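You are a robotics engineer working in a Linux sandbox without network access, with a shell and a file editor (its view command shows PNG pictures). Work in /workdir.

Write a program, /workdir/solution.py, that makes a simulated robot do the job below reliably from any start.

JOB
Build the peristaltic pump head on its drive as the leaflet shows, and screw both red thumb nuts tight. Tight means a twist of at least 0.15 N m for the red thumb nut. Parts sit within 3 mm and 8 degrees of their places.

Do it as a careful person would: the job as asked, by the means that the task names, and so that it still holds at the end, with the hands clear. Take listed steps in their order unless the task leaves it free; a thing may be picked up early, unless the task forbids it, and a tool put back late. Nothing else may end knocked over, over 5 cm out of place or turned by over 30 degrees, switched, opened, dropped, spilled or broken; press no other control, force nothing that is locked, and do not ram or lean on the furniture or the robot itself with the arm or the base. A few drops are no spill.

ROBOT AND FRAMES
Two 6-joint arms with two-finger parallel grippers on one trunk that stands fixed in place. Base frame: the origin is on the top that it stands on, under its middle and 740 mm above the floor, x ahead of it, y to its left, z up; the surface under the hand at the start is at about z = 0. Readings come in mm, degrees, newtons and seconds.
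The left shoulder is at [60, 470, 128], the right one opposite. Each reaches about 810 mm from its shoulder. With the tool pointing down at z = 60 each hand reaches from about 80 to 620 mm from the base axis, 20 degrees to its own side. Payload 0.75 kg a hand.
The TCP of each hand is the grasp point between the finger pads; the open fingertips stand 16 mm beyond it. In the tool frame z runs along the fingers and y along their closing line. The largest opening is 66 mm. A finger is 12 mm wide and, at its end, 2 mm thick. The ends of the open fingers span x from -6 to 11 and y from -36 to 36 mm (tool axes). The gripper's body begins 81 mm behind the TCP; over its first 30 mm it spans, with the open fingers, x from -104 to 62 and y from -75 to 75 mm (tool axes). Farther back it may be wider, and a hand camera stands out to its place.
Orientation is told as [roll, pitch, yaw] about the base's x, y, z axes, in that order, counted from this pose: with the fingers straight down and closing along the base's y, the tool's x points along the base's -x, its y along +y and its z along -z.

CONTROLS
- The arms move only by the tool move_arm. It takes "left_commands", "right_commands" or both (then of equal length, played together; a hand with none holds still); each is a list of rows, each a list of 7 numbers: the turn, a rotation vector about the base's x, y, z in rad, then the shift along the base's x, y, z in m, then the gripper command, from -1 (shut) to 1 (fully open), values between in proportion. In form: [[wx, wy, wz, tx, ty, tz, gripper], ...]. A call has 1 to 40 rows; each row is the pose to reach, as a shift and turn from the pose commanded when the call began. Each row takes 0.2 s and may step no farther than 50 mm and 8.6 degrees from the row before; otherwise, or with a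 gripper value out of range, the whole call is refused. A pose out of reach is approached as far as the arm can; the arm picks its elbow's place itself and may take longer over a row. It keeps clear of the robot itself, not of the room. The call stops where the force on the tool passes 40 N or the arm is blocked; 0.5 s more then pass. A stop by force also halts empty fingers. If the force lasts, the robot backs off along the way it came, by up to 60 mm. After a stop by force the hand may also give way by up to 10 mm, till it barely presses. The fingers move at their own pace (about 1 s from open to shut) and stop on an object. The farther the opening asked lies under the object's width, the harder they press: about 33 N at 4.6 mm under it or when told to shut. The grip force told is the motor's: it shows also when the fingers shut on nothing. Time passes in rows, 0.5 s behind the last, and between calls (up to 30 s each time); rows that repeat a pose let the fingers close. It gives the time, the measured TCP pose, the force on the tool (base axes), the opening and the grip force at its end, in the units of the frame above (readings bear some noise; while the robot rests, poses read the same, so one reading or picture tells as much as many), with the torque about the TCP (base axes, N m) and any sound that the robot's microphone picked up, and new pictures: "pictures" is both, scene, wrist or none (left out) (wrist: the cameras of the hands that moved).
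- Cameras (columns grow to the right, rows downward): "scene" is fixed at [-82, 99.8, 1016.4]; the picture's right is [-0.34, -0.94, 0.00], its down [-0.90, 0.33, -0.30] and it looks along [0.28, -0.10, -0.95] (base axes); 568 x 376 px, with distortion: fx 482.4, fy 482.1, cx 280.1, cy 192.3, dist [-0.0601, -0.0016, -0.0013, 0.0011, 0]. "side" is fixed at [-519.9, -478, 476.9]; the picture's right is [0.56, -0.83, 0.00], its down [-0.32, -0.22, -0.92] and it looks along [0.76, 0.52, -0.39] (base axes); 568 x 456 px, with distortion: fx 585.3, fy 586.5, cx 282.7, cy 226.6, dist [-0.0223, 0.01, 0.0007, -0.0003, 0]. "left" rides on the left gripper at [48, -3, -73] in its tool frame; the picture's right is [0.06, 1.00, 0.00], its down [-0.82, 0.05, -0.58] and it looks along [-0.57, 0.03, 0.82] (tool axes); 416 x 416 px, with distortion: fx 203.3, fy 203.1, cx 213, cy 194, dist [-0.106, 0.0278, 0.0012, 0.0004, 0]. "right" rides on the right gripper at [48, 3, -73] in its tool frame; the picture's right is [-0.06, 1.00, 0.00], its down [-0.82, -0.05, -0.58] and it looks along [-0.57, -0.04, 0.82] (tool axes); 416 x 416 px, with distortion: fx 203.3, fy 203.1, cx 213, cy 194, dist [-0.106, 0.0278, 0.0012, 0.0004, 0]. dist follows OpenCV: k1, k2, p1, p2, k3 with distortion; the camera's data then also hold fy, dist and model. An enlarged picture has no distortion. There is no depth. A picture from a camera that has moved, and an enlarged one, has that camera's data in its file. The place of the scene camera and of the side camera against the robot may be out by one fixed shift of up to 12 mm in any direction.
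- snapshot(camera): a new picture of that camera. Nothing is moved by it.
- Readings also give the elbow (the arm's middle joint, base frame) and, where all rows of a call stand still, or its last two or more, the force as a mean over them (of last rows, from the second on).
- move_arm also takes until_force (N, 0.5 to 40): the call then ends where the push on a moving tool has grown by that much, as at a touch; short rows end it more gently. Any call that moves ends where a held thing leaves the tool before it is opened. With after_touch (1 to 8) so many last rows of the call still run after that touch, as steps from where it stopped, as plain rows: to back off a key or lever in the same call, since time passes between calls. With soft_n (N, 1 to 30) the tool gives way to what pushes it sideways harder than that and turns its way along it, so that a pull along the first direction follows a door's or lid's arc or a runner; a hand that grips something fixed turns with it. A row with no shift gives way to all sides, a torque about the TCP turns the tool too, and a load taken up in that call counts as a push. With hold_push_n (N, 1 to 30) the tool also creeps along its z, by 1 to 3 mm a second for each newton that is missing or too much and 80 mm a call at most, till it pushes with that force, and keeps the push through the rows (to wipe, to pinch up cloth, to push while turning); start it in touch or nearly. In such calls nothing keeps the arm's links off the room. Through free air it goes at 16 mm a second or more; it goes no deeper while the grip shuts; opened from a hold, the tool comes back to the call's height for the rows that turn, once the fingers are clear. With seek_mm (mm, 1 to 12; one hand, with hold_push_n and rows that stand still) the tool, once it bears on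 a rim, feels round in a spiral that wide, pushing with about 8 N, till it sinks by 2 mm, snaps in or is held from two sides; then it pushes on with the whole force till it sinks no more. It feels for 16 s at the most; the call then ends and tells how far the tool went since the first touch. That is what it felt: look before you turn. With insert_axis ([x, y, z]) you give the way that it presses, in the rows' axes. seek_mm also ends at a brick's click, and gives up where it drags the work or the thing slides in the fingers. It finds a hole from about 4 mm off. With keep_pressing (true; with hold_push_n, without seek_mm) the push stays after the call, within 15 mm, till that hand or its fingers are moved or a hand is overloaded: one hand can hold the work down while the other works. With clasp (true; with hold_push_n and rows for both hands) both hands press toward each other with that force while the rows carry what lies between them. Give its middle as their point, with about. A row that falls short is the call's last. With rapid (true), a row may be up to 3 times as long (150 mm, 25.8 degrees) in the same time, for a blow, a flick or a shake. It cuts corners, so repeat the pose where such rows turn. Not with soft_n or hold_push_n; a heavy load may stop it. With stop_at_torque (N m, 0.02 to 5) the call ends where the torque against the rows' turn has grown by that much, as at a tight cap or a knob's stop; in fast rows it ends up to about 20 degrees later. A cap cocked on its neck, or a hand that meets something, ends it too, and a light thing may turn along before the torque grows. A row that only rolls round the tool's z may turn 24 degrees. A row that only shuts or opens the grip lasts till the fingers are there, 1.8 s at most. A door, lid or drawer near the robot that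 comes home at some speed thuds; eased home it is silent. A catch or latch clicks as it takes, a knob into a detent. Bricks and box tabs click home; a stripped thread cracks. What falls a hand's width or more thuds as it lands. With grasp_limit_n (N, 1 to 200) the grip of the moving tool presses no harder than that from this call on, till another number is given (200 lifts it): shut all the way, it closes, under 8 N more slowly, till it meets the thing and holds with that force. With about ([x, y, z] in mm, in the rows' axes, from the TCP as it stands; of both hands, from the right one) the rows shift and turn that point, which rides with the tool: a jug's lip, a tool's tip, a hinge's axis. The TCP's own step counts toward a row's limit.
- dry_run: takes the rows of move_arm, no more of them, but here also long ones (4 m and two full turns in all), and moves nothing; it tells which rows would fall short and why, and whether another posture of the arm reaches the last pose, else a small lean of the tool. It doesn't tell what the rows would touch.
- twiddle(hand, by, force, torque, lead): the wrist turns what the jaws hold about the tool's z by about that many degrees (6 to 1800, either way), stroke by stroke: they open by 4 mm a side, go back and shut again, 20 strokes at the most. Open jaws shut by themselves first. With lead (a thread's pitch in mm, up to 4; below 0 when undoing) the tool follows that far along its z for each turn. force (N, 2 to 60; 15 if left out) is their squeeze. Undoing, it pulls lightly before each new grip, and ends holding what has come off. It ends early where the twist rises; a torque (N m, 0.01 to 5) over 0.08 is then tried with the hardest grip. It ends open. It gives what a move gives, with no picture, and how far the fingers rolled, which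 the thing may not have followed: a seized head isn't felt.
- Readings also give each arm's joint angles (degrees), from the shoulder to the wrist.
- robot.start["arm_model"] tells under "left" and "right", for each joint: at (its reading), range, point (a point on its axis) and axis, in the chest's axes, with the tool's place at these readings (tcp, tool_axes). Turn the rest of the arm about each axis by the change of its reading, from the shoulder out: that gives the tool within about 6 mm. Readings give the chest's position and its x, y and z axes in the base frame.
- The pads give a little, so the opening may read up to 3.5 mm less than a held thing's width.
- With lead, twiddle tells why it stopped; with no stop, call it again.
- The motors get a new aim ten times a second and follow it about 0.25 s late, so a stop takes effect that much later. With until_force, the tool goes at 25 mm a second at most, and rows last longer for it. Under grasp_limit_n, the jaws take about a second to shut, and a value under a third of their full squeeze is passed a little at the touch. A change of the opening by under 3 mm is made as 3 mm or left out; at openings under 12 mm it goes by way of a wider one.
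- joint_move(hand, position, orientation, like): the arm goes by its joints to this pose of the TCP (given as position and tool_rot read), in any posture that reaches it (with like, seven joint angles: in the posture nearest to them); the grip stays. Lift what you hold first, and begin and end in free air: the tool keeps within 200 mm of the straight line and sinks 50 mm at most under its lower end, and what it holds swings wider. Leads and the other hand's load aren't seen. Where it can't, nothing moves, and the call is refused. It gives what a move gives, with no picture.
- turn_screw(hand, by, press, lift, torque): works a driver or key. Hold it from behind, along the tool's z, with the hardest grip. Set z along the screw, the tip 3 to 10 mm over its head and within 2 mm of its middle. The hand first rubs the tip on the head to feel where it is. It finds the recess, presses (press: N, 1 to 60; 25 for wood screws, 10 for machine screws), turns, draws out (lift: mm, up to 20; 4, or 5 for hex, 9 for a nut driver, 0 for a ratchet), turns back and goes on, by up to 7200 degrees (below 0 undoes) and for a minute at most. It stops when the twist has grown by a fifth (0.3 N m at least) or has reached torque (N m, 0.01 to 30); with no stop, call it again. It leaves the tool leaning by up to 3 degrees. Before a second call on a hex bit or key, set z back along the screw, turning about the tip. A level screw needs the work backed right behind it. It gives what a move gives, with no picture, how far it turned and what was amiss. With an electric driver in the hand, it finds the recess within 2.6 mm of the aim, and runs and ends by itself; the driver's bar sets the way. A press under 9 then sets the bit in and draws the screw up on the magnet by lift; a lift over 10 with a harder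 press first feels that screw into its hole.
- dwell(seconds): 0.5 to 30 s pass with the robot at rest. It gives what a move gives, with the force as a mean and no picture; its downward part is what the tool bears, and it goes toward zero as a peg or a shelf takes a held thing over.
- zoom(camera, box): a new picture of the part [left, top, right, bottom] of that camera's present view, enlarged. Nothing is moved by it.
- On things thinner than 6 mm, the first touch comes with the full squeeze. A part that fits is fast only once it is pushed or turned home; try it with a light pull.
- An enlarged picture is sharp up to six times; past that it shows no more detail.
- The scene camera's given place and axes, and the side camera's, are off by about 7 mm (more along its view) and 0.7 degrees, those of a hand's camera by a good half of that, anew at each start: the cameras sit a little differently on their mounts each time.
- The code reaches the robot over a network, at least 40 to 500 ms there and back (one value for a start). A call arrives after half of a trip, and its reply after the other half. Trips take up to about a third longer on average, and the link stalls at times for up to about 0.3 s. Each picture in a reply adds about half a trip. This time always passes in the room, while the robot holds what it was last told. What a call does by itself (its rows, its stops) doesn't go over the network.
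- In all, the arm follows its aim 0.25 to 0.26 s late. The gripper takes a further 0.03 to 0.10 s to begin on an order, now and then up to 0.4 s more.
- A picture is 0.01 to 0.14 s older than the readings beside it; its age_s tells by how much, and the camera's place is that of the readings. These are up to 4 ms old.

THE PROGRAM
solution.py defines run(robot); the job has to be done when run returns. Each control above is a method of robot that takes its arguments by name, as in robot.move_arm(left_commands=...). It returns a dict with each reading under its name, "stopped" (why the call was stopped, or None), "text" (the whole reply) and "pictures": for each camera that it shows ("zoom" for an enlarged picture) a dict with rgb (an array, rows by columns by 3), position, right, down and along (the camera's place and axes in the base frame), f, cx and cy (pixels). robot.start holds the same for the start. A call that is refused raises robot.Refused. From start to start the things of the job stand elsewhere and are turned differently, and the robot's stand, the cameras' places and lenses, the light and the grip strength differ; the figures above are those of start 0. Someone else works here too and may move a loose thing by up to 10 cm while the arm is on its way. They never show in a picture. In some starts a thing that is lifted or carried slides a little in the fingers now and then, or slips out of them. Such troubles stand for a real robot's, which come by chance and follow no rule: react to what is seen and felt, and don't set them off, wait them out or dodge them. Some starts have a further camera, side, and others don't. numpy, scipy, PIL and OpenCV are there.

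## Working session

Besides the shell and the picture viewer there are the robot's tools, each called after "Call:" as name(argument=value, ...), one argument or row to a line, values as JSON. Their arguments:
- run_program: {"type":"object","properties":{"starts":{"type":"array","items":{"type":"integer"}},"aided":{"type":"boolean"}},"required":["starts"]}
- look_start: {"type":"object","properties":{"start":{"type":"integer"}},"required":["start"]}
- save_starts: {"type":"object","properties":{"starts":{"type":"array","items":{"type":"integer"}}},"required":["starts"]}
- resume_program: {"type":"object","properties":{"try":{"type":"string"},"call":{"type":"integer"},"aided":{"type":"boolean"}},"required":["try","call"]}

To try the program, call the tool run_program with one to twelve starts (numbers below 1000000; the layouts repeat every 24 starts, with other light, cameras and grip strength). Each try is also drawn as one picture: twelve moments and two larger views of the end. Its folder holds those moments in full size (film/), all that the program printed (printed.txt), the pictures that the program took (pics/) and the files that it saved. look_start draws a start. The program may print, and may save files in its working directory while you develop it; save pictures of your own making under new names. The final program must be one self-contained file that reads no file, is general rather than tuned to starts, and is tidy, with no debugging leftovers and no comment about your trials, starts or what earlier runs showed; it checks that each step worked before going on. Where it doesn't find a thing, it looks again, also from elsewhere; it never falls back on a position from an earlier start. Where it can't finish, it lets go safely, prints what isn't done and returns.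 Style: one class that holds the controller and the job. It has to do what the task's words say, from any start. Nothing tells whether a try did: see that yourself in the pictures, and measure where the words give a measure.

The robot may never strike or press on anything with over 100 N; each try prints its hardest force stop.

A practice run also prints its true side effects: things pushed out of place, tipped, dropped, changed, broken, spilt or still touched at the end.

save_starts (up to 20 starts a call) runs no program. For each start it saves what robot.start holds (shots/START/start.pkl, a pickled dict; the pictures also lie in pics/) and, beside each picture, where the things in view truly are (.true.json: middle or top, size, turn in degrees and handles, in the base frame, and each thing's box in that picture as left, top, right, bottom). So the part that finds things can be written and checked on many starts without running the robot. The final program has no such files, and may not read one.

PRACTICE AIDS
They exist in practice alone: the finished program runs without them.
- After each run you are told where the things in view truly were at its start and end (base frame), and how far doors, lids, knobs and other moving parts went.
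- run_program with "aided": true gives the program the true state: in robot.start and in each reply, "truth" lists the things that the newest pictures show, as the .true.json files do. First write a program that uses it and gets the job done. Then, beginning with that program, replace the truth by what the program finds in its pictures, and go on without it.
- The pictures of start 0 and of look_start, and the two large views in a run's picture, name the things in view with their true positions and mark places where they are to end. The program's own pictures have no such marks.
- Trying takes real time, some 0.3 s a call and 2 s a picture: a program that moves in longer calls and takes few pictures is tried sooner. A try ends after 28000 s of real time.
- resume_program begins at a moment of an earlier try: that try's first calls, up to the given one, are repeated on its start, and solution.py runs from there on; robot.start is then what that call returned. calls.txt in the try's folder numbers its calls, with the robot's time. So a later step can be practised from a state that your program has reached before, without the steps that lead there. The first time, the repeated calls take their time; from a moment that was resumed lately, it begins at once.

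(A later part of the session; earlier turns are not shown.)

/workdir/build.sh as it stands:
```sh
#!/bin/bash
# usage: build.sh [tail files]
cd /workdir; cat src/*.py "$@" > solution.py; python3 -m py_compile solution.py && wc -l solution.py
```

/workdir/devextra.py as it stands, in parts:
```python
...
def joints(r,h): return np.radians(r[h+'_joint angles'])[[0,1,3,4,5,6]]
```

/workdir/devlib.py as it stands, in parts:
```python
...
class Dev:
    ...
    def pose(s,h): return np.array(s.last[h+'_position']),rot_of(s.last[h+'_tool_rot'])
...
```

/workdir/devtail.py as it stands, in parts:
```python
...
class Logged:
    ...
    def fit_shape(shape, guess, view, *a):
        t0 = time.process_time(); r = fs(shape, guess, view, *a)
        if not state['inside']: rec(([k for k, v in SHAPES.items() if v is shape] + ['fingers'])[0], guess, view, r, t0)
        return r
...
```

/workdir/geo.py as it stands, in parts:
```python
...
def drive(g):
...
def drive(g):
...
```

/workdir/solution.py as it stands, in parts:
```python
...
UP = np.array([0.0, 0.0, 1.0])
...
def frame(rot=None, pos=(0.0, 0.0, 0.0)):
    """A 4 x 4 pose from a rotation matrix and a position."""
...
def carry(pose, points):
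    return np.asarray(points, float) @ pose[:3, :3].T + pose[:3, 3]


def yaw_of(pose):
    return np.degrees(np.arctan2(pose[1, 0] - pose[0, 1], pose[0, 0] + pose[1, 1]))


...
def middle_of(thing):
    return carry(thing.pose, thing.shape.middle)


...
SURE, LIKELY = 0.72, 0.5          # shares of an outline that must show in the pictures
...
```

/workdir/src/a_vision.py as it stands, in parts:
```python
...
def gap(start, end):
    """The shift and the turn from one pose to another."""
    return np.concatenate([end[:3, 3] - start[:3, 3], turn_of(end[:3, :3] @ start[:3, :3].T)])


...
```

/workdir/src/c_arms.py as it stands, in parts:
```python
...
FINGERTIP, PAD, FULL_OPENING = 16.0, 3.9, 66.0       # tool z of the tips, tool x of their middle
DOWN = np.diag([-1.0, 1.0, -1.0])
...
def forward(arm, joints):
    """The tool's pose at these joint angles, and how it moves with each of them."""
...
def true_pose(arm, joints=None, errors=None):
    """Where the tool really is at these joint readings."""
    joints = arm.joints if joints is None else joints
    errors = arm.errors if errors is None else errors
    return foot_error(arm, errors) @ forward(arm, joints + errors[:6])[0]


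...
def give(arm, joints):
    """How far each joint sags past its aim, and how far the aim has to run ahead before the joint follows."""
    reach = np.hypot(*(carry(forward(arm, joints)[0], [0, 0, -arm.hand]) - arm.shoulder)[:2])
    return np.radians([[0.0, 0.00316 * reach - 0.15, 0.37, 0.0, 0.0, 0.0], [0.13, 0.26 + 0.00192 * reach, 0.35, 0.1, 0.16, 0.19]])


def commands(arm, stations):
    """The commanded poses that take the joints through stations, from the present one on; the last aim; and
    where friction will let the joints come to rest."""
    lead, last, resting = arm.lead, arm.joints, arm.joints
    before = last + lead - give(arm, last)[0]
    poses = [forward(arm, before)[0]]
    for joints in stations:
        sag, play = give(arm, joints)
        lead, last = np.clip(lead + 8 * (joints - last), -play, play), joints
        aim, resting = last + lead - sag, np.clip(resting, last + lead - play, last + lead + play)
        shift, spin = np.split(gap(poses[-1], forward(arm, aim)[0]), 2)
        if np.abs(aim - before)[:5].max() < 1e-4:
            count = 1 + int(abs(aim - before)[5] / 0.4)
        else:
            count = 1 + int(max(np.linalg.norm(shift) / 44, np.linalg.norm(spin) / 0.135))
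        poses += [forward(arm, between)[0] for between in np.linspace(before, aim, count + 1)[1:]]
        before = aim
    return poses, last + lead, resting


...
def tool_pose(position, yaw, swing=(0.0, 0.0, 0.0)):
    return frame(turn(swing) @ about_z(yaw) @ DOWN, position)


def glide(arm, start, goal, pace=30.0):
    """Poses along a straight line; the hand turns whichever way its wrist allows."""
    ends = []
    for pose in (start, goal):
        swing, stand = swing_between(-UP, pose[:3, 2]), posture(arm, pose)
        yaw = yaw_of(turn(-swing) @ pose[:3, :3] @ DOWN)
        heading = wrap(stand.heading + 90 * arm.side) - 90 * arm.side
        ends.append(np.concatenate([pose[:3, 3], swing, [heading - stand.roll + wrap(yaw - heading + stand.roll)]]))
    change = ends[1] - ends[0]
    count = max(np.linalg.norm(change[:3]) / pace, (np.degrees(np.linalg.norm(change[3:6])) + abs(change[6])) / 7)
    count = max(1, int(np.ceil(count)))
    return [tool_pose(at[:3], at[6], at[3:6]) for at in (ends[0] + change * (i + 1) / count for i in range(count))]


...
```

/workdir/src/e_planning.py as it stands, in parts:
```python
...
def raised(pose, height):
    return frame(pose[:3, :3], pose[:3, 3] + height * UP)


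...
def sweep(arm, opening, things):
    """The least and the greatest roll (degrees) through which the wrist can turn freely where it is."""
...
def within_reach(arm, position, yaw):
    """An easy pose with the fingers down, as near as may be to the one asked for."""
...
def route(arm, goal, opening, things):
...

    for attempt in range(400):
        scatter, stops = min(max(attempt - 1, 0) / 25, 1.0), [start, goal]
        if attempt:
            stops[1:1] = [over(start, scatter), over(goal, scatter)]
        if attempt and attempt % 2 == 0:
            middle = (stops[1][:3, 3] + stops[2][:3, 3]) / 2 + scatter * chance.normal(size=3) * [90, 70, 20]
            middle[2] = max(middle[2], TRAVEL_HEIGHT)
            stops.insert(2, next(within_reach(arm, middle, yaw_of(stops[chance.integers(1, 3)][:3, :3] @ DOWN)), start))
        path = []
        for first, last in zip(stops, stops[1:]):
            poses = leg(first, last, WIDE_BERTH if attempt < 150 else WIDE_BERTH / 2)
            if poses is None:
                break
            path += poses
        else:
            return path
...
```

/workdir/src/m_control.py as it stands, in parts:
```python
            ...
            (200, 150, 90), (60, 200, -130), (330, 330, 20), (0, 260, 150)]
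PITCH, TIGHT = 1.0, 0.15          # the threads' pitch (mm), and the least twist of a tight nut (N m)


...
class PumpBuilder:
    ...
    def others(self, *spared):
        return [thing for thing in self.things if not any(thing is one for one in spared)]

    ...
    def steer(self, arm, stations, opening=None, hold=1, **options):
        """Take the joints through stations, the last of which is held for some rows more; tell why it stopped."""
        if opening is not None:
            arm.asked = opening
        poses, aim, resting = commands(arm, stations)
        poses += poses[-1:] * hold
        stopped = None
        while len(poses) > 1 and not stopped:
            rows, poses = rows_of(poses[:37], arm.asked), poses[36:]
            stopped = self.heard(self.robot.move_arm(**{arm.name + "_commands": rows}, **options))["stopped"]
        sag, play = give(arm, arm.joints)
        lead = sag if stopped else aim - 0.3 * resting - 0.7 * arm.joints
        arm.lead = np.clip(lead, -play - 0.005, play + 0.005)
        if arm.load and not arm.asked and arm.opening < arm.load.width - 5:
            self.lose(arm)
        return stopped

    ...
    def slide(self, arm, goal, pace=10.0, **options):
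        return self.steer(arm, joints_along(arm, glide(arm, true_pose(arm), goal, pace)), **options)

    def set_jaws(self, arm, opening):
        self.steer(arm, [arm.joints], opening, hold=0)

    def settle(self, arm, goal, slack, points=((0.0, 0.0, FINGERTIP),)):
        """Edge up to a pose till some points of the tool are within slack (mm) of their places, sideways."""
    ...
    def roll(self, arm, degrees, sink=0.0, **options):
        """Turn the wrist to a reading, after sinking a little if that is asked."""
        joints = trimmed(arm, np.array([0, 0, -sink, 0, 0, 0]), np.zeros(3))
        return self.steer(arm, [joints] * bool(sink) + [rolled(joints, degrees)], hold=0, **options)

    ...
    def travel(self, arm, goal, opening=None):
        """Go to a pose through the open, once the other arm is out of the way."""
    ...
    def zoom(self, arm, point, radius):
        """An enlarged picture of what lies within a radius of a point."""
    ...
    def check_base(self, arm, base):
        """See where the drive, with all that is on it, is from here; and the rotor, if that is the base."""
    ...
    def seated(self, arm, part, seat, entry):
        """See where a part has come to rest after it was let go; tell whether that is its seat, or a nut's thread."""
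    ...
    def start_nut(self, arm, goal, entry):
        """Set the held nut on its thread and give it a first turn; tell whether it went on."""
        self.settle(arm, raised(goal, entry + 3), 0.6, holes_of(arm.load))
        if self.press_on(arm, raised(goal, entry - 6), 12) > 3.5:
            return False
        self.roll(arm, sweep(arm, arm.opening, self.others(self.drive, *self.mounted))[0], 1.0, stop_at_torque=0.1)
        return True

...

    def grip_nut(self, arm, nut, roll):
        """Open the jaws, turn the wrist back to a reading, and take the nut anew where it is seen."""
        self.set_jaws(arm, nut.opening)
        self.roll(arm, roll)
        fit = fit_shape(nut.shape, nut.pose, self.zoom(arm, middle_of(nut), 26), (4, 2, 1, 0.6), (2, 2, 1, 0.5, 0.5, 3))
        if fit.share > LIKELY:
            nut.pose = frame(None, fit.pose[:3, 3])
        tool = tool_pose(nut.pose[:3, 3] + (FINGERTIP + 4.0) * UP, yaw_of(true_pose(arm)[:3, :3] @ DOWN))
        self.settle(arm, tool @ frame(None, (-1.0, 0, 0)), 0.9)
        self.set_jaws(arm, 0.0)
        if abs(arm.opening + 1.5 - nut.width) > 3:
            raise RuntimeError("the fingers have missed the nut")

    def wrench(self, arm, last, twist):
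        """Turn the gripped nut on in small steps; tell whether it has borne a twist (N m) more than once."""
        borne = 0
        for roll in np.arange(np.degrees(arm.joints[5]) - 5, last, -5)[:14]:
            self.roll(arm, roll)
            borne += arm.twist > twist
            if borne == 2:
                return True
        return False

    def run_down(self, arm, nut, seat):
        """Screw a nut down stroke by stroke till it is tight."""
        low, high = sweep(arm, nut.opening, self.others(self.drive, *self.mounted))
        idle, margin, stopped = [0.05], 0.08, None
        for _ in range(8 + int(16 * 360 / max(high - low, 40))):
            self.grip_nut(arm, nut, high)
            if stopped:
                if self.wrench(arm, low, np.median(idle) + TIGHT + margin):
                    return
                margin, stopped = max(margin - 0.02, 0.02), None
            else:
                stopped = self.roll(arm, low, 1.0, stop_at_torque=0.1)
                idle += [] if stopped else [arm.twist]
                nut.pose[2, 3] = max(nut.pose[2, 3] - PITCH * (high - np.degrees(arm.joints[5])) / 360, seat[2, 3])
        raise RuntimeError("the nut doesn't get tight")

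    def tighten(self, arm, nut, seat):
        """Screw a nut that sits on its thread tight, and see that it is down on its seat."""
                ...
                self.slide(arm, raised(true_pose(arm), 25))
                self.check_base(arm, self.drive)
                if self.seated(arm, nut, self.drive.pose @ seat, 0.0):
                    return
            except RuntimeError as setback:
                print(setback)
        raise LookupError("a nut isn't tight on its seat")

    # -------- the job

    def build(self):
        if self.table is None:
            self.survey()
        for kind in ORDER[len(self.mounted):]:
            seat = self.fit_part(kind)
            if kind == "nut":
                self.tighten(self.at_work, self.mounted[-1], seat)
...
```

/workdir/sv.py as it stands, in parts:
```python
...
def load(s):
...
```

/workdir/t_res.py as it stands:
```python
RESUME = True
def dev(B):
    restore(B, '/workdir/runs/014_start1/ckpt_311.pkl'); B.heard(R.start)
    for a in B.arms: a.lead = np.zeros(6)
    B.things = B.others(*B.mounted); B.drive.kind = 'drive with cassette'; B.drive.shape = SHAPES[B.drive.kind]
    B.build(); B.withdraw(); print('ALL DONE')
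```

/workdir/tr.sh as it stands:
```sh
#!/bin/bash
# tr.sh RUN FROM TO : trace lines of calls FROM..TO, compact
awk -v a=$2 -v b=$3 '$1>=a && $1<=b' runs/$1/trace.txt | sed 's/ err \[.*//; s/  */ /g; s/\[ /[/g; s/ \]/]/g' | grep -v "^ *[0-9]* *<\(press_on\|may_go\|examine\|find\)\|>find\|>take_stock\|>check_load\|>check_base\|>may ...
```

```bash
cd /workdir && python3 - <<'E'
import pickle,numpy as np
np.set_printoptions(precision=6,suppress=True,linewidth=200)
for run,ns in (('022_start1',(14,19,23,25)),('020_start1',(7,11,14,19,26,33))):
    L=pickle.load(open(f'runs/{run}/log.pkl','rb'))
    for e in L:
        if e.get('n') in ns and e['call']=='move_arm':
            r=np.array(e['k']['left_commands']); print(run,e['n'],len(r),r[0],r[1]-r[0], e.get('r',{}).get('left_tool_rot'))
E
```

```text
022_start1 14 6 [ 0.006638  0.004087 -0.000148 -0.00108   0.001644 -0.004428 -1.      ] [ 0.019751 -0.018986 -0.349221 -0.000022  0.000004 -0.000001  0.      ] [0.0, 3.8, 136.7]
022_start1 19 14 [-0.026363  0.036451  0.383921  0.       -0.000025  0.000002 -0.018182] [-0.026363  0.036451  0.383921  0.00001  -0.000023  0.000003  0.      ] [-3.2, 2.7, 85.5]
022_start1 23 15 [ 0.003747  0.001368  0.001163 -0.000017  0.000054 -0.002681 -1.      ] [ 0.019896 -0.011931 -0.385876  0.000024  0.000008  0.000001  0.      ] [-1.0, 2.9, 136.7]
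022_start1 25 7 [-0.039885  0.021429  0.770909  0.000028 -0.000042  0.000002 -0.018182] [-0.039964  0.021434  0.770905  0.000059 -0.000022  0.000004  0.      ] None
020_start1 7 15 [-0.        0.        0.        0.        0.        0.       -0.121212] [-0.021032  0.023176  0.372559  0.000001 -0.000024  0.000001  0.      ] [-3.1, 1.9, 78.3]
020_start1 11 15 [-0. -0. -0.  0.  0.  0. -1.] [ 0.021613 -0.017299 -0.373173  0.000024  0.000005  0.000001  0.      ] [-0.8, 3.2, 139.1]
020_start1 14 15 [ 0.00079   0.000007 -0.000022 -0.000002  0.000157 -0.000007 -0.121212] [-0.021293  0.015992  0.372803  0.000001 -0.000024  0.000001  0.      ] [-3.2, 0.8, 77.8]
020_start1 19 15 [ 0.00017  -0.000124 -0.003014  0.        0.       -0.       -0.121212] [-0.021008  0.015374  0.373256  0.000001 -0.000024  0.000001  0.      ] [-3.2, 0.9, 78.0]
020_start1 26 15 [ 0.000145 -0.000171 -0.00206   0.        0.       -0.       -0.121212] [-0.026242  0.030855  0.371602  0.000001 -0.000024  0.000002  0.      ] [-3.7, 1.5, 78.0]
020_start1 33 15 [ 0.000222  0.000152  0.000025 -0.00003   0.000045 -0.000004 -0.121212] [-0.019953  0.016171  0.37323   0.000001 -0.000024  0.000001  0.      ] [-3.0, 1.1, 78.2]
```

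```bash
cd /workdir && python3 - <<'E'
def sub(path, old, new):
    s=open(path).read(); assert s.count(old)==1,(path,old,s.count(old)); open(path,'w').write(s.replace(old,new))
sub('src/c_arms.py','''        sag, play = give(arm, joints)
        lead, last = np.clip(lead + 8 * (joints - last), -play, play), joints
        aim, resting = last + lead - sag, np.clip(resting, last + lead - play, last + lead + play)
        shift, spin = np.split(gap(poses[-1], forward(arm, aim)[0]), 2)
        if np.abs(aim - before)[:5].max() < 1e-4:
            count = 1 + int(abs(aim - before)[5] / 0.4)
        else:
            count = 1 + int(max(np.linalg.norm(shift) / 44, np.linalg.norm(spin) / 0.135))
''','''        (sag, play), moves = give(arm, joints), np.abs(joints - last) > 1e-7
        lead, last = np.where(moves, np.clip(lead + 8 * (joints - last), -play, play), lead), joints
        aim, resting = last + lead - sag, np.clip(resting, last + lead - play, last + lead + play)
        shift, spin = np.split(gap(poses[-1], forward(arm, aim)[0]), 2)
        steps = [np.linalg.norm(shift) / 44, np.linalg.norm(spin) / 0.135] if moves[:5].any() else []
        count = 1 + int(max([*steps, abs(aim - before)[5] / (0.135 if steps else 0.4)]))
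''')
E
./build.sh devtail.py t_res.py
```

```text
1808 solution.py
```

Call:
resume_program(
  try="014_start1",
  call=311,
)

```text
start 1: the program ran to its end; ended at 667 s after 125 calls; force stops 0; side effects: none; picture: runs/023_start1/film.png
truly, at the start (base frame, mm): pump drive middle [247.0, -5.0, 58.0], turned 26.0 degrees; rotor middle [215.0, -365.0, 16.0], turned -124.0 degrees; rotor plate middle [202.0, -268.0, 22.0], turned -90.0 degrees; roller middle [90.0, -323.0, 10.0], turned 140.0 degrees; roller middle [283.0, -145.0, 10.0], turned -154.0 degrees; roller middle [116.0, -174.0, 10.0], turned -144.0 degrees; roller middle [94.0, 42.0, 10.0], turned 89.0 degrees; tube cassette middle [259.0, 295.0, 13.0], turned 41.0 degrees; red thumb nut middle [181.0, 175.0, 7.0], turned 104.0 degrees; red thumb nut middle [28.0, 210.0, 7.0], turned -43.0 degrees; pump head leaflet middle [505.0, 72.0, 133.0], turned -90.0 degrees; rotor rest middle [201.0, -224.0, 9.0], turned -90.0 degrees
truly, at the end (base frame, mm): pump drive middle [269.0, -15.0, 58.0], turned 15.0 degrees; rotor middle [272.0, -29.0, 85.0], turned 105.0 degrees; rotor plate middle [272.0, -29.0, 99.0], turned -166.0 degrees; roller middle [277.0, -49.0, 85.0], turned -4.0 degrees; roller middle [251.0, -34.0, 85.0], turned -155.0 degrees; roller middle [266.0, -8.0, 85.0], turned -60.0 degrees; roller middle [292.0, -23.0, 85.0], turned 42.0 degrees; tube cassette middle [269.0, -16.0, 79.0], turned 15.0 degrees; red thumb nut middle [256.0, 33.0, 99.0], turned 14.0 degrees; red thumb nut middle [28.0, 210.0, 7.0], turned -43.0 degrees; pump head leaflet middle [505.0, 72.0, 133.0], turned -90.0 degrees; rotor rest middle [201.0, -223.0, 9.0], turned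 -90.0 degrees
the fingers have missed the nut
the fingers have missed the nut
the fingers have missed the nut
  try: r = f(self, *a, **k)
             ~^^^^^^^^^^^^^^^
  File "solution.py", line 1690, in tighten
    raise LookupError("a nut isn't tight on its seat")
LookupError: a nut isn't tight on its seat
```

```bash
cd /workdir && ./tr.sh 023_start1 18 125 170 | grep -v '>settle'
```

```text
 18 mv 5 went [1.9 1.4 -31.9] off [-0. -1.4 0. -0.2 0.5 0.5] F [-0.3 -1.2 2.6] w 32.3 j160 M-0.01 
 19 mv 1 went [1. 0.9 -0.6] off [0.9 -0.4 -0.6 -0.1 0.1 0.2] F [0.4 -2.2 0.3] w 32.3 j160 M-0.01 
 20 mv 1 went [-0.3 1.7 0.4] off [0.6 1.3 -0.2 0.5 0. 0.1] F [0.9 -2.5 -1.6] w 32.3 j160 M0.05 
 21 mv 1 went [-0.8 -0.7 0.2] off [-0.2 0.6 0. 0.3 0.3 0.1] F [1.4 -0.8 -2.] w 32.3 j159 M-0.01 
 22 mv 1 went [-0.5 -0.3 0.3] off [-0.5 -0.3 0.3 0. -0.1 0.] F [0.9 -1. -1.5] w 18.8 j160 M-0.02 
 23 mv 2 went [-1.3 0.3 -0.8] off [-1.3 0.4 0.2 0.3 -0.1 0.4] F [-1.1 2.6 0.2] w 18.8 j-150 M-0.02 0.1 
 23 >grip_nut L nut[223.6 38.7 96.2] 159.7
 24 mv 1 went [0.8 -0.7 0.2] off [0.8 -0.7 0.2 -0.3 -0.2 -0.3] F [0.7 -1.1 -2.2] w 32.7 j-150 M-0.04 
 25 mv 1 went [-0.4 -1.8 2.5] off [-0.4 -1.9 2.5 -0.4 0.1 -0.5] F [1.6 -5.7 1.5] w 32.7 j159 M0.01 
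 26 fit nut 0.84/84 at [222.7 39.6 96.] yaw -0.0 tilt 0.2 d [-0.9 0.8 -0.2 -0.2 -0. -0.]
 27 mv 1 went [2.4 1.4 -1.1] off [1.9 -1.3 2.1 -0.3 0. 0.5] F [2.6 -7.5 1.4] w 32.7 j159 M0.04 
 28 mv 1 went [-0.4 0.9 -1.4] off [1.4 -0.4 0.7 0. -0.1 0.] F [2.5 -5.9 0.5] w 32.7 j159 M0.05 
 29 mv 1 went [-0.4 0.4 -0.4] off [1. 0. 0.4 0. -0.1 0.] F [3.5 -7. 0.4] w 32.7 j159 M0.02 
 30 mv 1 went [-1.4 -0.3 -0.1] off [-0.3 -0.3 0.3 0.1 0. 0.] F [2.6 -7.9 -0.1] w 32.7 j159 M-0.02 
 31 mv 1 went [0.3 -0.2 0.1] off [0.3 -0.2 0.1 -0.2 0.1 0.1] F [3.8 -7.3 -0.6] w 18.5 j159 M0.02 
 32 mv 2 went [-0.2 -0.2 -1.] off [-0.1 -0.1 0. -0.4 -0.2 0.5] F [2.5 -5.8 -0.3] w 18.5 j-150 M0.04 0.1 
 32 >grip_nut L nut[222.7 39.6 95.2] 159.7
 33 mv 1 went [-0.6 -0.1 0.1] off [-0.6 -0.1 0.1 -0.1 0.2 -1.] F [0.8 -1.9 -2.] w 32.3 j-151 M0.03 
 34 mv 1 went [-0.5 0.8 -0.9] off [-0.5 0.8 -0.9 0.2 -0.2 -0.9] F [1.4 -2.5 -0.3] w 32.3 j159 M-0.02 
 35 fit nut 0.92/92 at [222.6 39.6 95.1] yaw 0.0 tilt 0.1 d [-0.1 0. -0. -0.1 -0. 0.]
 36 mv 1 went [1. -0.8 2.2] off [-0.2 -0.9 1.8 -0.2 0. 0.6] F [-3.1 5.9 -2.1] w 32.3 j160 M0.00 
 37 mv 1 went [0.5 2. -3.3] off [0.4 1.1 -1.6 0.3 -0.1 0.2] F [-0.1 -1. 2.4] w 32.3 j159 M0.03 
 38 mv 1 went [-1. -1.2 0.8] off [-0.6 -0.1 -0.7 0.1 0.2 -0.2] F [-2.3 5.4 -3.1] w 32.3 j159 M-0.02 
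 39 mv 1 went [0.7 0.1 0.2] off [0.7 0.1 0.2 -0.1 -0.1 0.] F [-1.1 6.7 -0.9] w 18.8 j159 M0.01 
 40 mv 2 went [-0.7 -0.3 -1.] off [-0.6 -0.3 -0. -0.2 0. 0.6] F [-0.3 4.6 7.5] w 18.5 j-150 M0.02 0.1 
 40 >grip_nut L nut[222.6 39.6 94.3] 159.7
 41 mv 1 went [0.5 0.1 -1.3] off [0.5 0.1 -1.3 0.1 -0.1 -0.6] F [-1.2 0.4 1.1] w 32.7 j-150 M0.01 
 42 mv 1 went [-0.7 1.1 -2.5] off [-0.8 1. -2.5 0.5 0.2 -0.6] F [-2. 7. -1.7] w 32.7 j159 M0.01 
 43 fit nut 0.80/80 at [222.5 39.5 94.3] yaw -0.0 tilt 0.1 d [-0.1 -0.1 0. -0.1 -0. -0.]
 44 mv 1 went [1.4 -1.2 4.] off [0.7 -0.2 -0.4 0.3 -0.1 0.5] F [-0.6 -0.3 -4.1] w 32.7 j160 M-0.01 
 45 mv 1 went [-0.4 -0.3 2.9] off [-0.4 -0.3 2.9 -0.5 0. 0.] F [-0.2 -5.2 -1.] w 18.8 j160 M0.05 
 46 mv 2 went [-0.2 -0.2 -0.9] off [-0.2 -0.1 0.1 -0.1 -0.1 0.6] F [0.8 -5.2 -0.2] w 18.8 j-150 M0.02 0.1 
 46 >grip_nut L nut[222.5 39.5 93.5] 159.7
 47 mv 1 went [-0. 0.7 0.] off [-0. 0.7 0. 0.2 -0. -0.8] F [-0.8 -0.1 -1.9] w 33.0 j-150 M0.02 
 48 mv 1 went [1.7 0.5 0.3] off [1.6 0.5 0.3 -0.1 -0.1 -0.2] F [0.6 -0.9 -1.] w 33.0 j159 M-0.02 
 49 fit nut 0.85/85 at [222.9 39.8 93.3] yaw -0.0 tilt 0.1 d [0.4 0.3 -0.1 -0.1 0. -0.]
 50 mv 1 went [-2.2 -0.6 -3.9] off [-0.8 -0.5 -1.3 0.3 0.1 0.1] F [-0.8 1.4 2.1] w 33.0 j160 M-0.03 
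 51 mv 1 went [1.1 1.3 0.] off [0.3 0.9 -1.1 0.4 0.2 -0.5] F [-1.5 1.8 -1.4] w 33.0 j159 M-0.03 
 52 mv 1 went [-0.8 -0.6 0.2] off [-0.5 0.3 -0.9 0.1 0.2 -0.] F [1.2 -3.3 -2.5] w 33.0 j159 M-0.03 
 53 mv 1 went [0.2 -0.1 0.2] off [0.2 -0.1 0.2 0. -0.1 0.] F [2.5 -5.5 1.5] w 18.5 j159 M0.01 
 54 mv 2 went [-1.1 0.3 -0.8] off [-1.1 0.4 0.2 0.1 -0.1 0.4] F [0.1 0.4 -0.1] w 18.5 j-150 M0.05 0.1 
 54 >grip_nut L nut[222.9 39.8 92.5] 159.7
 55 mv 1 went [0. -0.1 0.2] off [0. -0.1 0.2 -0. 0. -0.6] F [-0.2 0.6 -3.4] w 32.7 j-150 M0.02 
 56 mv 1 went [-0.7 -1. 0.9] off [-0.7 -1.1 0.9 -0.3 0.1 -0.4] F [1.5 -4.8 0.6] w 32.7 j159 M-0.02 
 57 fit nut 0.86/86 at [222.3 40.6 92.5] yaw -0.0 tilt 0.1 d [-0.6 0.7 0. -0.1 0.1 -0.]
 58 mv 1 went [2.2 0.2 0.3] off [0.8 -1.1 0.6 -0.3 0. -0.3] F [2.9 -7.9 1.] w 32.7 j159 M0.01 
 59 mv 1 went [-0.8 1.1 -0.6] off [-0.1 -0. -0. 0.1 -0.2 0.2] F [2.3 -5.7 -1.3] w 32.7 j160 M-0.01 
 60 mv 1 went [-0. 0.1 0.2] off [-0. 0.1 0.2 -0. 0. -0.] F [2.4 -6. 0.] w 18.5 j160 M0.00 
 61 mv 2 went [-1. -1. -0.7] off [-0.9 -1. 0.3 -0.3 0.1 41.9] F [-0.9 0.1 -0.8] w 18.5 j-108 M0.02 0.1 w 15 (left hand): the torque grew by the amount asked; th
 61 >grip_nut L nut[222.3 40.6 91.8] 159.7
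 62 mv 1 went [-0.1 0.3 0.1] off [-0.1 0.3 0.1 0.1 0.1 0.5] F [-2.4 3.4 -0.9] w 32.7 j-108 M0.02 
 63 mv 1 went [-0.6 -1.5 -0.8] off [-0.6 -1.5 -0.8 0.7 1.6 -0.4] F [2.2 -5.3 1.2] w 32.7 j159 M-0.03 
 64 fit nut 0.81/81 at [222.3 40.6 91.8] yaw -0.0 tilt 0.1 d [0. 0.1 -0. -0.1 -0. -0.]
 65 mv 1 went [2.6 2. 5.2] off [0.8 0.1 4.7 -0.5 0.1 0.9] F [2.9 -7. -0.4] w 32.7 j160 M-0.04 
 66 mv 1 went [0.8 0.6 -2.3] off [1.7 0.5 2.3 -0.1 0.2 0.6] F [1.8 -6.6 0.2] w 32.7 j159 M0.04 
 67 mv 1 went [-0.3 -0.5 -0.1] off [1.4 0. 2.2 -0.1 0.2 0.6] F [3.5 -5.7 0.4] w 32.7 j159 M0.04 
 68 mv 1 went [-0.1 0.1 0.] off [1.3 0.1 2.2 -0. 0.2 0.6] F [2.4 -6.1 0.7] w 32.7 j159 M0.01 
 69 mv 1 went [-1.2 0.4 -3.5] off [0.1 0.6 -1.3 0.1 -0.1 0.3] F [3.5 -6.2 1.] w 32.7 j159 M0.03 
 70 mv 1 went [-0. -0. 0.] off [-0. -0. 0. -0. 0.1 -0.2] F [2.5 -3.9 0.] w 18.5 j159 M0.04 
 70 >wrench L -150.3 0.3
 71 mv 1 went [0.2 0. -0.] off [0.2 0. -0. -0.1 -0.1 0.] F [3. -6. -1.2] w 18.5 j154 M0.02 
 72 mv 1 went [0.1 0. -0.] off [0.1 -0. -0. -0. -0. 0.5] F [2.9 -4.3 -0.4] w 18.5 j150 M0.08 
 73 mv 1 went [0.1 0. -0.] off [0.1 0. -0. -0. -0. 0.] F [2.5 -4.5 0.] w 18.5 j144 M0.03 
 74 mv 1 went [0.3 0.1 -0.2] off [0.3 0.1 -0.2 0. 0. 0.1] F [2.5 -4.5 0.8] w 18.5 j139 M0.08 
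 75 mv 1 went [0.1 0. -0.] off [0.1 0. -0. -0. -0.1 -0.] F [3. -5.8 0.1] w 18.5 j134 M0.06 
 76 mv 1 went [0.1 -0.1 -0.] off [0.1 -0.1 -0. -0.1 0. -0.] F [3.1 -5.5 0.2] w 18.5 j129 M0.11 
 77 mv 1 went [0.1 -0.1 -0.] off [0.1 -0.1 -0. 0. -0. 0.1] F [1.5 1.4 -4.4] w 18.5 j124 M0.03 
 78 mv 1 went [0.2 -0. 0.] off [0.2 -0. 0. 0. 0. 0.1] F [0.2 1.6 -6.7] w 18.5 j119 M0.06 
 79 mv 1 went [0.1 -0.2 -0.1] off [0.1 -0.2 -0.1 0. -0. 0.1] F [0.2 2.4 -6.5] w 18.5 j114 M0.01 
 80 mv 1 went [0.1 -0.1 0.] off [0.1 -0.1 0. 0. 0.1 0.] F [0.3 1.4 -6.8] w 18.5 j109 M0.06 
 81 mv 1 went [0. 0. -0.] off [-0. 0. -0. 0. -0.1 0.] F [1.6 -1.4 -4.5] w 18.5 j104 M0.03 
 82 mv 1 went [0.1 -0.1 0.] off [0.1 -0.1 0. 0. 0.1 -0.] F [1.3 -1.4 -6.] w 18.5 j99 M0.04 
 83 mv 1 went [0. -0.1 -0.] off [-0. -0.1 -0. -0.1 -0. -0.2] F [3.4 -2.7 -5.3] w 18.5 j94 M0.04 
 84 mv 1 went [0. -0.1 0.] off [-0. -0.1 0. 0. 0. -0.2] F [2.8 -2.5 -4.1] w 18.5 j89 M0.07 
 84 <wrench False
 84 >grip_nut L nut[222.3 40.6 91.8] 159.7
 85 mv 1 went [-2. 1. 0.4] off [-2. 1. 0.4 0.4 0.3 -0.5] F [0.8 -2.8 -0.2] w 32.3 j89 M0.00 
 86 mv 1 went [0. -0.5 -0.6] off [0.1 -0.5 -0.6 -0.2 -0.1 -0.5] F [0.9 -2.3 -1.2] w 32.3 j159 M0.01 
 87 fit nut 0.83/83 at [222. 40.9 91.5] yaw -0.0 tilt 0.1 d [-0.3 0.3 -0.2 -0.1 0. -0.]
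 88 mv 1 went [0.3 0.9 0.3] off [0.3 0.9 0.3 0.2 -0.1 0.4] F [0.1 3.5 -2.3] w 18.8 j160 M-0.03 
 89 mv 2 went [-1.1 -0.1 -0.8] off [-1.1 -0.1 0.2 0.2 0. 2.] F [0. -0.9 0.4] w 18.5 j-148 M0.36 0.1 
 89 >grip_nut L nut[222. 40.9 91.] 159.7
 90 mv 1 went [0.1 0.1 -0.1] off [0.1 0.1 -0.1 -0. -0. -1.7] F [0.5 -0.9 0.] w 32.7 j-150 M0.03 
 91 mv 1 went [-0.3 -0.9 0.9] off [-0.3 -1. 0.9 -0.4 0.3 -1.5] F [0.6 -2.7 1.6] w 32.7 j158 M-0.04 
 92 fit nut 0.83/83 at [221.4 42.6 91.] yaw -0.0 tilt 0.1 d [-0.6 1.7 -0. -0.1 0. -0.]
 93 mv 1 went [0.8 0.4 2.1] off [0.3 -1.2 1.4 -0.2 0. 0.4] F [1.9 -8. -0.5] w 32.7 j158 M0.03 
 94 mv 1 went [-0.1 0.5 0.1] off [0.2 -0.7 1.4 -0.2 -0. 0.2] F [4.6 -10.3 0.1] w 32.7 j158 M0.03 
 95 mv 1 went [-0. 0.4 -0.3] off [-0. 0.4 -0.3 -0.1 -0.1 -0.2] F [2.8 -8.8 -0.2] w 18.5 j158 M0.04 
 96 mv 2 went [13.9 4.9 1.5] off [14. 5. 2.5 -0.6 -1.7 34.7] F [-2. 4.5 -2.4] w 0.0 j-116 M-0.03 0.1 w 14 (left hand): the held thing left the tool; the comma
 96 >grip_nut L nut[221.4 42.6 91.] 159.7
 97 mv 1 went [0.8 0.2 -0.1] off [0.8 0.2 -0.1 0.1 -0. 0.1] F [-1.2 2.5 -1.6] w 32.0 j-116 M0.01 
 98 mv 1 went [-24.4 -9.6 2.3] off [-24.5 -9.7 2.3 -0.1 3.6 -3.] F [-13.4 -7.9 8.7] w 29.4 j158 M-0.20 
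 99 fit nut 0.00/0 at [221.4 42.5 91.] yaw -0.0 tilt 0.0 d [0. -0. -0. 0. 0. -0.]
100 mv 2 went [8.2 5.8 -0.3] off [-1.3 1. 4.5 -0.3 -0.1 0.6] F [-9.4 -4.5 2.6] w 30.0 j158 M-0.04 
101 mv 1 went [0.4 0.2 -0.2] off [-0.8 1.1 4.2 -0.1 0.1 0.5] F [-13.9 2.2 11.2] w 29.7 j158 M-0.02 
102 mv 1 went [0.1 -0.1 -0.] off [-0.7 1. 4.2 -0.1 0.1 0.5] F [-14.4 6.9 11.8] w 29.7 j158 M-0.02 
103 mv 1 went [0.2 -0.1 0.2] off [-0.5 0.9 4.4 -0.1 0.1 0.5] F [-14.7 6.2 17.3] w 29.4 j158 M0.10 
104 mv 1 went [0.1 0. -0.1] off [-0.4 0.9 4.3 -0.1 -0. 0.5] F [-15.4 7.2 18.5] w 29.0 j158 M0.07 
105 mv 1 went [0.1 -0.1 -0.] off [-0.3 0.8 4.3 -0.1 -0. 0.5] F [-17.2 9. 19.9] w 29.0 j158 M0.11 
106 mv 1 went [14.2 0. -2.7] off [14.2 0. -2.7 -0.7 -1.6 0.] F [-6.8 3. 10.7] w 0.0 j157 M-0.05 
106 >run_down L nut[221.4 42.6 91.] [223.3 39.2 91.]
106 >grip_nut L nut[221.4 42.6 91.] 157.3
107 mv 1 went [-13. 0.5 0.2] off [-13. 0.5 0.2 0.6 1.6 -0.1] F [-17.8 12.2 19.] w 28.7 j158 M0.08 
108 mv 1 went [-0.1 -0. 0.] off [-0.1 -0. 0. -0. 0. 0.3] F [-15.7 9. 19.1] w 29.0 j158 M0.15 
109 fit nut 0.00/0 at [221.4 42.6 91.] yaw -0.0 tilt 0.0 d [0. -0. -0. 0. 0. -0.]
110 mv 1 went [-0.2 -0.3 0.] off [0.6 1. 1.8 0.1 -0.1 0.2] F [-17.2 19.9 12.1] w 29.0 j158 M0.11 
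111 mv 1 went [0. -0.1 -0.1] off [0.6 0.9 1.7 0.1 -0.2 0.2] F [-18.4 21.8 11.8] w 29.4 j158 M0.20 
112 mv 1 went [0. -0.1 -0.] off [0.6 0.9 1.7 0. -0.2 0.2] F [-16.5 21.2 13.6] w 29.4 j158 M0.19 
113 mv 1 went [0.1 -0.2 -0.] off [0.7 0.7 1.7 -0. -0.2 0.2] F [-17.8 21.2 12.9] w 29.0 j158 M0.16 
114 mv 1 went [-0.1 -0.1 -0.1] off [0.6 0.6 1.7 -0. -0.2 0.2] F [-16.7 21.5 13.7] w 29.0 j158 M0.18 
115 mv 1 went [11.9 -0.8 -7.5] off [11.9 -0.8 -7.5 -0.2 -0.9 -0.] F [-3.2 5.2 5.1] w 0.0 j157 M0.01 
115 >run_down L nut[221.4 42.6 91.] [223.3 39.2 91.]
115 >grip_nut L nut[221.4 42.6 91.] 157.2
116 mv 1 went [-12.9 0.5 0.3] off [-12.9 0.5 0.3 1. 1.5 -0.6] F [-15.2 14.2 7.7] w 29.4 j157 M0.13 
117 mv 1 went [-0.1 -0.1 0.] off [-0.1 -0.1 0. 0. -0. 0.2] F [-13.7 12.3 12.3] w 29.4 j157 M0.20 
118 fit nut 0.00/0 at [221.4 42.6 91.1] yaw -0.0 tilt 0.0 d [0. 0.1 0. -0. 0. -0.]
119 mv 1 went [0.2 -0. 0.1] off [-0.3 0.2 -5.4 0.5 0.3 -0.4] F [-9.3 3.5 -1.1] w 30.0 j157 M0.11 
120 mv 1 went [0. 0. 0.3] off [-0.3 0.2 -5.1 0.5 0.2 -0.5] F [-7.8 2.6 -4.4] w 30.4 j157 M-0.03 
121 mv 1 went [0.1 -0.4 0.4] off [-0.2 -0.2 -4.8 0.4 0.2 0.] F [-6.4 -2.1 -3.7] w 30.4 j157 M-0.03 
122 mv 1 went [0.1 -0.1 0.4] off [-0.1 -0.2 -4.2 0.2 0. 0.] F [-7.9 1.5 -6.] w 30.7 j157 M-0.04 
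123 mv 1 went [0.7 -0.7 1.7] off [0.6 -0.9 -2.6 0.1 -0. -0.3] F [-7.3 1.7 -6.8] w 31.0 j157 M-0.02 
124 mv 1 went [0.3 -0.1 0.9] off [0.9 -1. -1.7 -0.1 -0.2 -0.3] F [-4.8 -1.3 -5.3] w 31.0 j157 M-0.02 
125 mv 1 went [10.8 2.7 4.2] off [10.8 2.7 4.2 -0.5 -1. 1.1] F [-0.9 -0.6 -3.] w 0.0 j157 M0.01 
125 Traceback (most recent call last):
125 cpu 5
```

```bash
cd /workdir && ./tr.sh 023_start1 0 18 170 | grep -v '>settle\|fit nut'; python3 - <<'E'
import pickle,numpy as np
np.set_printoptions(precision=4,suppress=True,linewidth=200)
L=pickle.load(open(f'runs/023_start1/log.pkl','rb'))
for e in L:
    if e.get('n') in (11,12,13,15,16,61,63,98) and e['call']=='move_arm':
        r=np.array(e['k']['left_commands']); print(e['n'],len(r),r[0],r[-1], e['r']['left_position'], e['r']['left_joint angles'])
E
```

```text
 0 >build
 0 CHECKPOINT 311
 0 >fit_part nut
 0 >mount L drive with cassette[251.3 -18.5 -0.6] [[0. 0. 102.9] [0. 64. 92.]]
 0 >travel L [223.6 39.5 137.]
 1 mv 1 went [1.7 1. 19.3] off [1.6 0.5 7.6 -0.6 -0.4 0.4] F [-0.2 0.2 -3.9] w 18.5 j-53 M0.03 
 1 >line_up L drive with cassette[251.3 -18.5 -0.6] [0. 64. 92.] 14.2
 3 fit drive with cassette 0.83/360 at [251.4 -18.6 -0.7] yaw 25.3 tilt 0.4 d [0.2 -0.1 -0. -0.4 -0. 0.1]
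 4 mv 3 went [-0.7 0.8 -13.3] off [0.9 0.9 5. -0.8 -0.4 0.5] F [0.8 -0.9 2.9] w 18.5 j-53 M0.02 
 5 mv 1 went [-0.6 -0.5 -5.] off [0.3 0.4 0.1 -0. -0.2 0.3] F [-2.8 7. -1.1] w 18.5 j-53 M0.04 
 7 fit drive with cassette 0.77/241 at [251.2 -19.2 -0.4] yaw 25.2 tilt 0.6 d [-0.2 -0.6 0.3 -0.3 -0. -0.1]
 8 mv 1 went [-0.8 1. -2.5] off [-0.2 1.5 -2.1 0.4 -0. -0.1] F [1.2 -2.9 2.7] w 18.5 j-53 M0.04 
 9 mv 1 went [0.4 -1.5 1.4] off [0.2 -0. -0.7 0.1 -0. -0.1] F [-1.5 3. -2.3] w 18.5 j-53 M-0.02 
 9 <line_up [223.3 39.9 111.7]
 9 >start_nut L [223.3 39.9 111.7] 10.2
 9 >press_on L [223.3 39.9 115.9] 12
 10 mv 3 went [-0.7 -0.5 -8.1] off [-0.5 -0.5 1.2 -0.5 0. 0.1] F [-2.1 1.6 1.3] w 18.5 j-53 M-0.05 12 
 11 mv 2 went [0.1 -0. -0.1] off [0.2 -0.1 0.9 -0.3 2.6 81.8] F [-0.9 3.4 -2.5] w 18.5 j-71 M-0.04 0.1 w 4 (left hand): the torque grew by the amount asked; the
 11 <start_nut True
 11 >let_go L 12.0
 12 mv 1 went [-0.1 0.3 0.1] off [-0.1 0.3 0.1 0.1 0.1 0.5] F [-1.5 4.4 -1.] w 32.3 j-70 M-0.02 
 13 mv 2 went [1. -2.1 22.4] off [1. -2.1 10.4 -1.2 -0.6 0.] F [1.9 -3.2 -1.5] w 32.3 j-70 M0.04 
 13 >seated L nut[222.8 38.5 96.3] [223.3 39.2 91.] 10.2
 14 <seated True
 14 <mount [0. 64. 92.]
 14 <fit_part [0. 64. 92.]
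 14 CHECKPOINT 325
 14 >tighten L nut[223.7 38.8 96.7] [0. 64. 92.]
 14 >run_down L nut[223.7 38.8 96.7] [223.3 39.2 91.]
 14 >grip_nut L nut[223.7 38.8 96.7] 159.7
 15 mv 1 went [0. -0. 0.6] off [0. -0. 0.6 -0.1 0. 0.] F [0.7 -3.6 -2.4] w 32.3 j-70 M0.03 
 16 mv 1 went [-2.1 -0.6 8.9] off [-2.1 -0.7 9. 0.1 0.8 -0.4] F [-0.8 -1.3 -0.5] w 32.3 j159 M0.02 
 18 mv 5 went [1.9 1.4 -31.9] off [-0. -1.4 0. -0.2 0.5 0.5] F [-0.3 -1.2 2.6] w 32.3 j160 M-0.01 
11 6 [-0.0056 -0.0019 -0.0003  0.0001 -0.0002 -0.0001 -1.    ] [ 0.0904 -0.1051 -1.7463 -0.     -0.0001 -0.0001 -1.    ] [220.5, 29.6, 117.9] [70.7, 21.0, 0.0, 82.5, -1.7, 72.5, -70.9]
12 1 [-0.     -0.      0.      0.      0.      0.     -0.0182] [-0.     -0.      0.      0.      0.      0.     -0.0182] [220.4, 29.9, 118.0] [70.7, 21.0, 0.0, 82.5, -1.8, 72.6, -70.4]
13 4 [-0.0436 -0.0153  0.0029  0.0005 -0.0021  0.0276 -0.0182] [-0.047  -0.0166  0.004   0.0001 -0.0018  0.0354 -0.0182] [221.3, 27.8, 140.6] [70.7, 19.6, 0.0, 80.3, -1.8, 74.8, -70.3]
15 1 [ 0.     -0.     -0.      0.      0.      0.     -0.0182] [ 0.     -0.     -0.      0.      0.      0.     -0.0182] [221.3, 27.8, 141.2] [70.7, 19.5, 0.0, 80.3, -1.8, 74.8, -70.3]
16 11 [-0.0257  0.0408  0.3623  0.     -0.      0.     -0.0182] [-0.2832  0.4485  3.9858 -0.      0.0001 -0.     -0.0182] [219.2, 27.3, 150.0] [70.7, 19.4, 0.0, 78.7, -1.1, 76.9, 159.1]
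61 15 [ 0.0021  0.0008 -0.0001  0.0003 -0.001  -0.0044 -1.    ] [ 0.3298 -0.3417 -5.3895  0.0003 -0.0011 -0.0044 -1.    ] [219.0, 30.8, 112.8] [71.0, 21.9, 0.0, 82.0, -2.2, 73.6, -108.4]
63 12 [-0.0193  0.0116  0.3893  0.     -0.      0.     -0.0182] [-0.2319  0.1397  4.6719  0.      0.0001 -0.     -0.0182] [218.4, 29.8, 111.8] [70.6, 23.0, 0.0, 80.4, -0.8, 75.5, 158.6]
98 13 [-0.0297  0.0109  0.3695  0.     -0.      0.     -0.0182] [-0.3865  0.1421  4.8032  0.      0.0001 -0.     -0.0182] [209.6, 29.2, 116.3] [71.4, 21.9, 0.0, 81.3, -0.4, 75.0, 157.7]
```

```bash
cd /workdir && grep -n "lead" runs/014_start1/solution.py | head -12; python3 - <<'E'
def sub(path, old, new):
    s=open(path).read(); assert s.count(old)==1,(path,old,s.count(old)); open(path,'w').write(s.replace(old,new))
M='src/m_control.py'
sub(M,'''        sag, play = give(arm, arm.joints)
        lead = sag if stopped else aim - 0.3 * resting - 0.7 * arm.joints
        arm.lead = np.clip(lead, -play - 0.005, play + 0.005)
''','''        most = give(arm, arm.joints)[1] + 0.005
        arm.lead = np.zeros(6) if stopped else np.clip(aim - 0.3 * resting - 0.7 * arm.joints, -most, most)
''')
sub(M,'''self.mounted))[0], 1.0, stop_at_torque=0.1)''','''self.mounted))[0], 1.0, stop_at_torque=0.2)''')
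s=open(M).read()
a=s.index('    def grip_nut('); b=s.index('    # -------- the job')
s=s[:a]+'''    def grip_nut(self, arm, nut, roll):
        """Turn the open hand back to a reading of its wrist, and take the nut anew where it is seen."""
        self.roll(arm, roll)
        fit = fit_shape(nut.shape, nut.pose, self.zoom(arm, middle_of(nut), 26), (4, 2, 1, 0.6), (2, 2, 1, 0.5, 0.5, 3))
        if fit.share < LIKELY:
            raise RuntimeError("the nut isn't made out on its thread")
        nut.pose = frame(None, fit.pose[:3, 3])
        tool = tool_pose(nut.pose[:3, 3] + (FINGERTIP + 4.5) * UP, yaw_of(true_pose(arm)[:3, :3] @ DOWN))
        self.settle(arm, tool @ frame(None, (-1.2, 0, 0)), 0.9)
        self.set_jaws(arm, 0.0)

    def stroke(self, arm, nut, last, level, twists):
        """Turn the gripped nut on, by small steps near the level of its seat; give the twists with which it resists."""
        resisted, step = [], 12.0
        while np.degrees(arm.joints[5]) > last + 4 and len(resisted) < 10 and sum(np.greater(resisted, AMPLE)) < 2:
            if abs(arm.opening + 1.5 - nut.width) > 3:
                raise RuntimeError("the fingers have lost the nut")
            start = np.degrees(arm.joints[5])
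            if step > 40:
                self.roll(arm, max(start - step, last), 1.0, stop_at_torque=0.2)
            else:
                self.roll(arm, max(start - step, last))
            nut.pose[2, 3] = max(nut.pose[2, 3] - PITCH * (start - np.degrees(arm.joints[5])) / 360, level)
            excess = arm.twist - np.median(twists)
            if excess > 0.1:
                resisted.append(excess)
                step = 6.0
            else:
                twists.append(arm.twist)
                step = max(30.0, 360 * (nut.pose[2, 3] - level - 0.5) / PITCH) if step >= 30 else 30.0
        return resisted

    def run_down(self, arm, nut, level):
        """Screw a nut down stroke by stroke; tell whether it has borne the twist that makes it tight."""
        low, high = sweep(arm, nut.opening, self.others(self.drive, *self.mounted))
        twists, resisted = [0.04], []
        for _ in range(4 + int(15 * 360 / max(high - low, 40))):
            self.grip_nut(arm, nut, high)
            resisted += self.stroke(arm, nut, low, level, twists)
            self.set_jaws(arm, nut.opening)
            if sum(np.greater(resisted, AMPLE)) >= 2 or len(resisted) >= 30:
                break
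        return sum(np.greater(resisted, AMPLE)) >= 2 or sum(np.greater(resisted, TIGHT + 0.02)) >= 6

    def tighten(self, arm, nut, seat):
        """Screw a nut that sits on its thread tight, and see that it is down on its seat."""
        tight = False
        for _ in range(6):
            try:
                self.slide(arm, raised(true_pose(arm), max(0.0, nut.pose[2, 3] + 40 - true_pose(arm)[2, 3])))
                above = tool_pose(nut.pose[:3, 3] + 40 * UP, yaw_of(true_pose(arm)[:3, :3] @ DOWN))
                self.travel(arm, next(within_reach(arm, above[:3, 3], yaw_of(above[:3, :3] @ DOWN))), nut.opening)
                self.check_base(arm, self.drive)
                if tight and self.seated(arm, nut, self.drive.pose @ seat, 0.0):
                    return
                tight = self.run_down(arm, nut, carry(self.drive.pose, seat[:3, 3])[2])
            except RuntimeError as setback:
                print(setback)
                if arm.opening > nut.width / 2:
                    self.set_jaws(arm, nut.opening)
        raise LookupError("a nut isn't tight on its seat")

'''+s[b:]
s=s.replace('''                above = tool_pose(nut.pose[:3, 3] + 40 * UP, yaw_of(true_pose(arm)[:3, :3] @ DOWN))
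                self.travel(arm, next(within_reach(arm, above[:3, 3], yaw_of(above[:3, :3] @ DOWN))), nut.opening)
''','''                self.travel(arm, next(within_reach(arm, nut.pose[:3, 3] + 42 * UP, heading_of(true_pose(arm)))), nut.opening)
''').replace('yaw_of(true_pose(arm)[:3, :3] @ DOWN))','heading_of(true_pose(arm)))')
s=s.replace('''PITCH, TIGHT = 1.0, 0.15          # the threads' pitch (mm), and the least twist of a tight nut (N m)
''','''PITCH = 1.0                       # of the threads (mm)
TIGHT, AMPLE = 0.15, 0.22         # the least twist of a tight nut, and one that leaves no doubt (N m)
''')
open(M,'w').write(s)
sub('src/c_arms.py','''def glide(arm''','''def heading_of(tool):
    return yaw_of(tool[:3, :3] @ DOWN)


def glide(arm''')
sub('src/e_planning.py','yaw_of(stops[chance.integers(1, 3)][:3, :3] @ DOWN)','heading_of(stops[chance.integers(1, 3)])')
E
./build.sh devtail.py t_res.py
```

```text
553:        lead=np.zeros(6), guard=new_thing("guard", frame(None, shoulder * [1, 1, 0])))
620:    """The commanded poses that take the joints through stations, after the present one, and the last lead."""
621:    lead, last, poses = arm.lead, arm.joints, [forward(arm, arm.joints + arm.lead)[0]]
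623:        before, limit = last + lead, play(arm, joints)
624:        lead, last = np.clip(lead + 8 * (joints - last), -limit, limit), joints
625:        step = gap(poses[-1], forward(arm, last + lead)[0])
627:        poses += [forward(arm, aim)[0] for aim in np.linspace(before, last + lead, count + 1)[1:]]
628:    return poses, lead
632:    """The rows that lead from the first of some commanded poses through the others."""
1129:        poses, lead = commands(arm, stations)
1137:            lead = np.zeros(6)
1139:            lead = lead + stations[-1] - arm.joints
1820 solution.py
```

Call:
resume_program(
  try="014_start1",
  call=311,
)

```text
start 1: the program ran to its end; ended at 760 s after 183 calls; force stops 0; side effects: none; picture: runs/024_start1/film.png
truly, at the start (base frame, mm): pump drive middle [247.0, -5.0, 58.0], turned 26.0 degrees; rotor middle [215.0, -365.0, 16.0], turned -124.0 degrees; rotor plate middle [202.0, -268.0, 22.0], turned -90.0 degrees; roller middle [90.0, -323.0, 10.0], turned 140.0 degrees; roller middle [283.0, -145.0, 10.0], turned -154.0 degrees; roller middle [116.0, -174.0, 10.0], turned -144.0 degrees; roller middle [94.0, 42.0, 10.0], turned 89.0 degrees; tube cassette middle [259.0, 295.0, 13.0], turned 41.0 degrees; red thumb nut middle [181.0, 175.0, 7.0], turned 104.0 degrees; red thumb nut middle [28.0, 210.0, 7.0], turned -43.0 degrees; pump head leaflet middle [505.0, 72.0, 133.0], turned -90.0 degrees; rotor rest middle [201.0, -224.0, 9.0], turned -90.0 degrees
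truly, at the end (base frame, mm): pump drive middle [246.0, -3.0, 58.0], turned 25.0 degrees; rotor middle [252.0, -16.0, 85.0], turned 114.0 degrees; rotor plate middle [252.0, -16.0, 99.0], turned -156.0 degrees; roller middle [260.0, -35.0, 85.0], turned 6.0 degrees; roller middle [232.0, -24.0, 85.0], turned -145.0 degrees; roller middle [243.0, 3.0, 85.0], turned -50.0 degrees; roller middle [271.0, -7.0, 85.0], turned 52.0 degrees; tube cassette middle [246.0, -4.0, 79.0], turned 25.0 degrees; red thumb nut middle [225.0, 42.0, 99.0], turned 46.0 degrees; red thumb nut middle [252.0, -16.0, 110.0], turned -86.0 degrees; rotor rest middle [201.0, -223.0, 9.0], turned -90.0 degrees
ALL DONE
```

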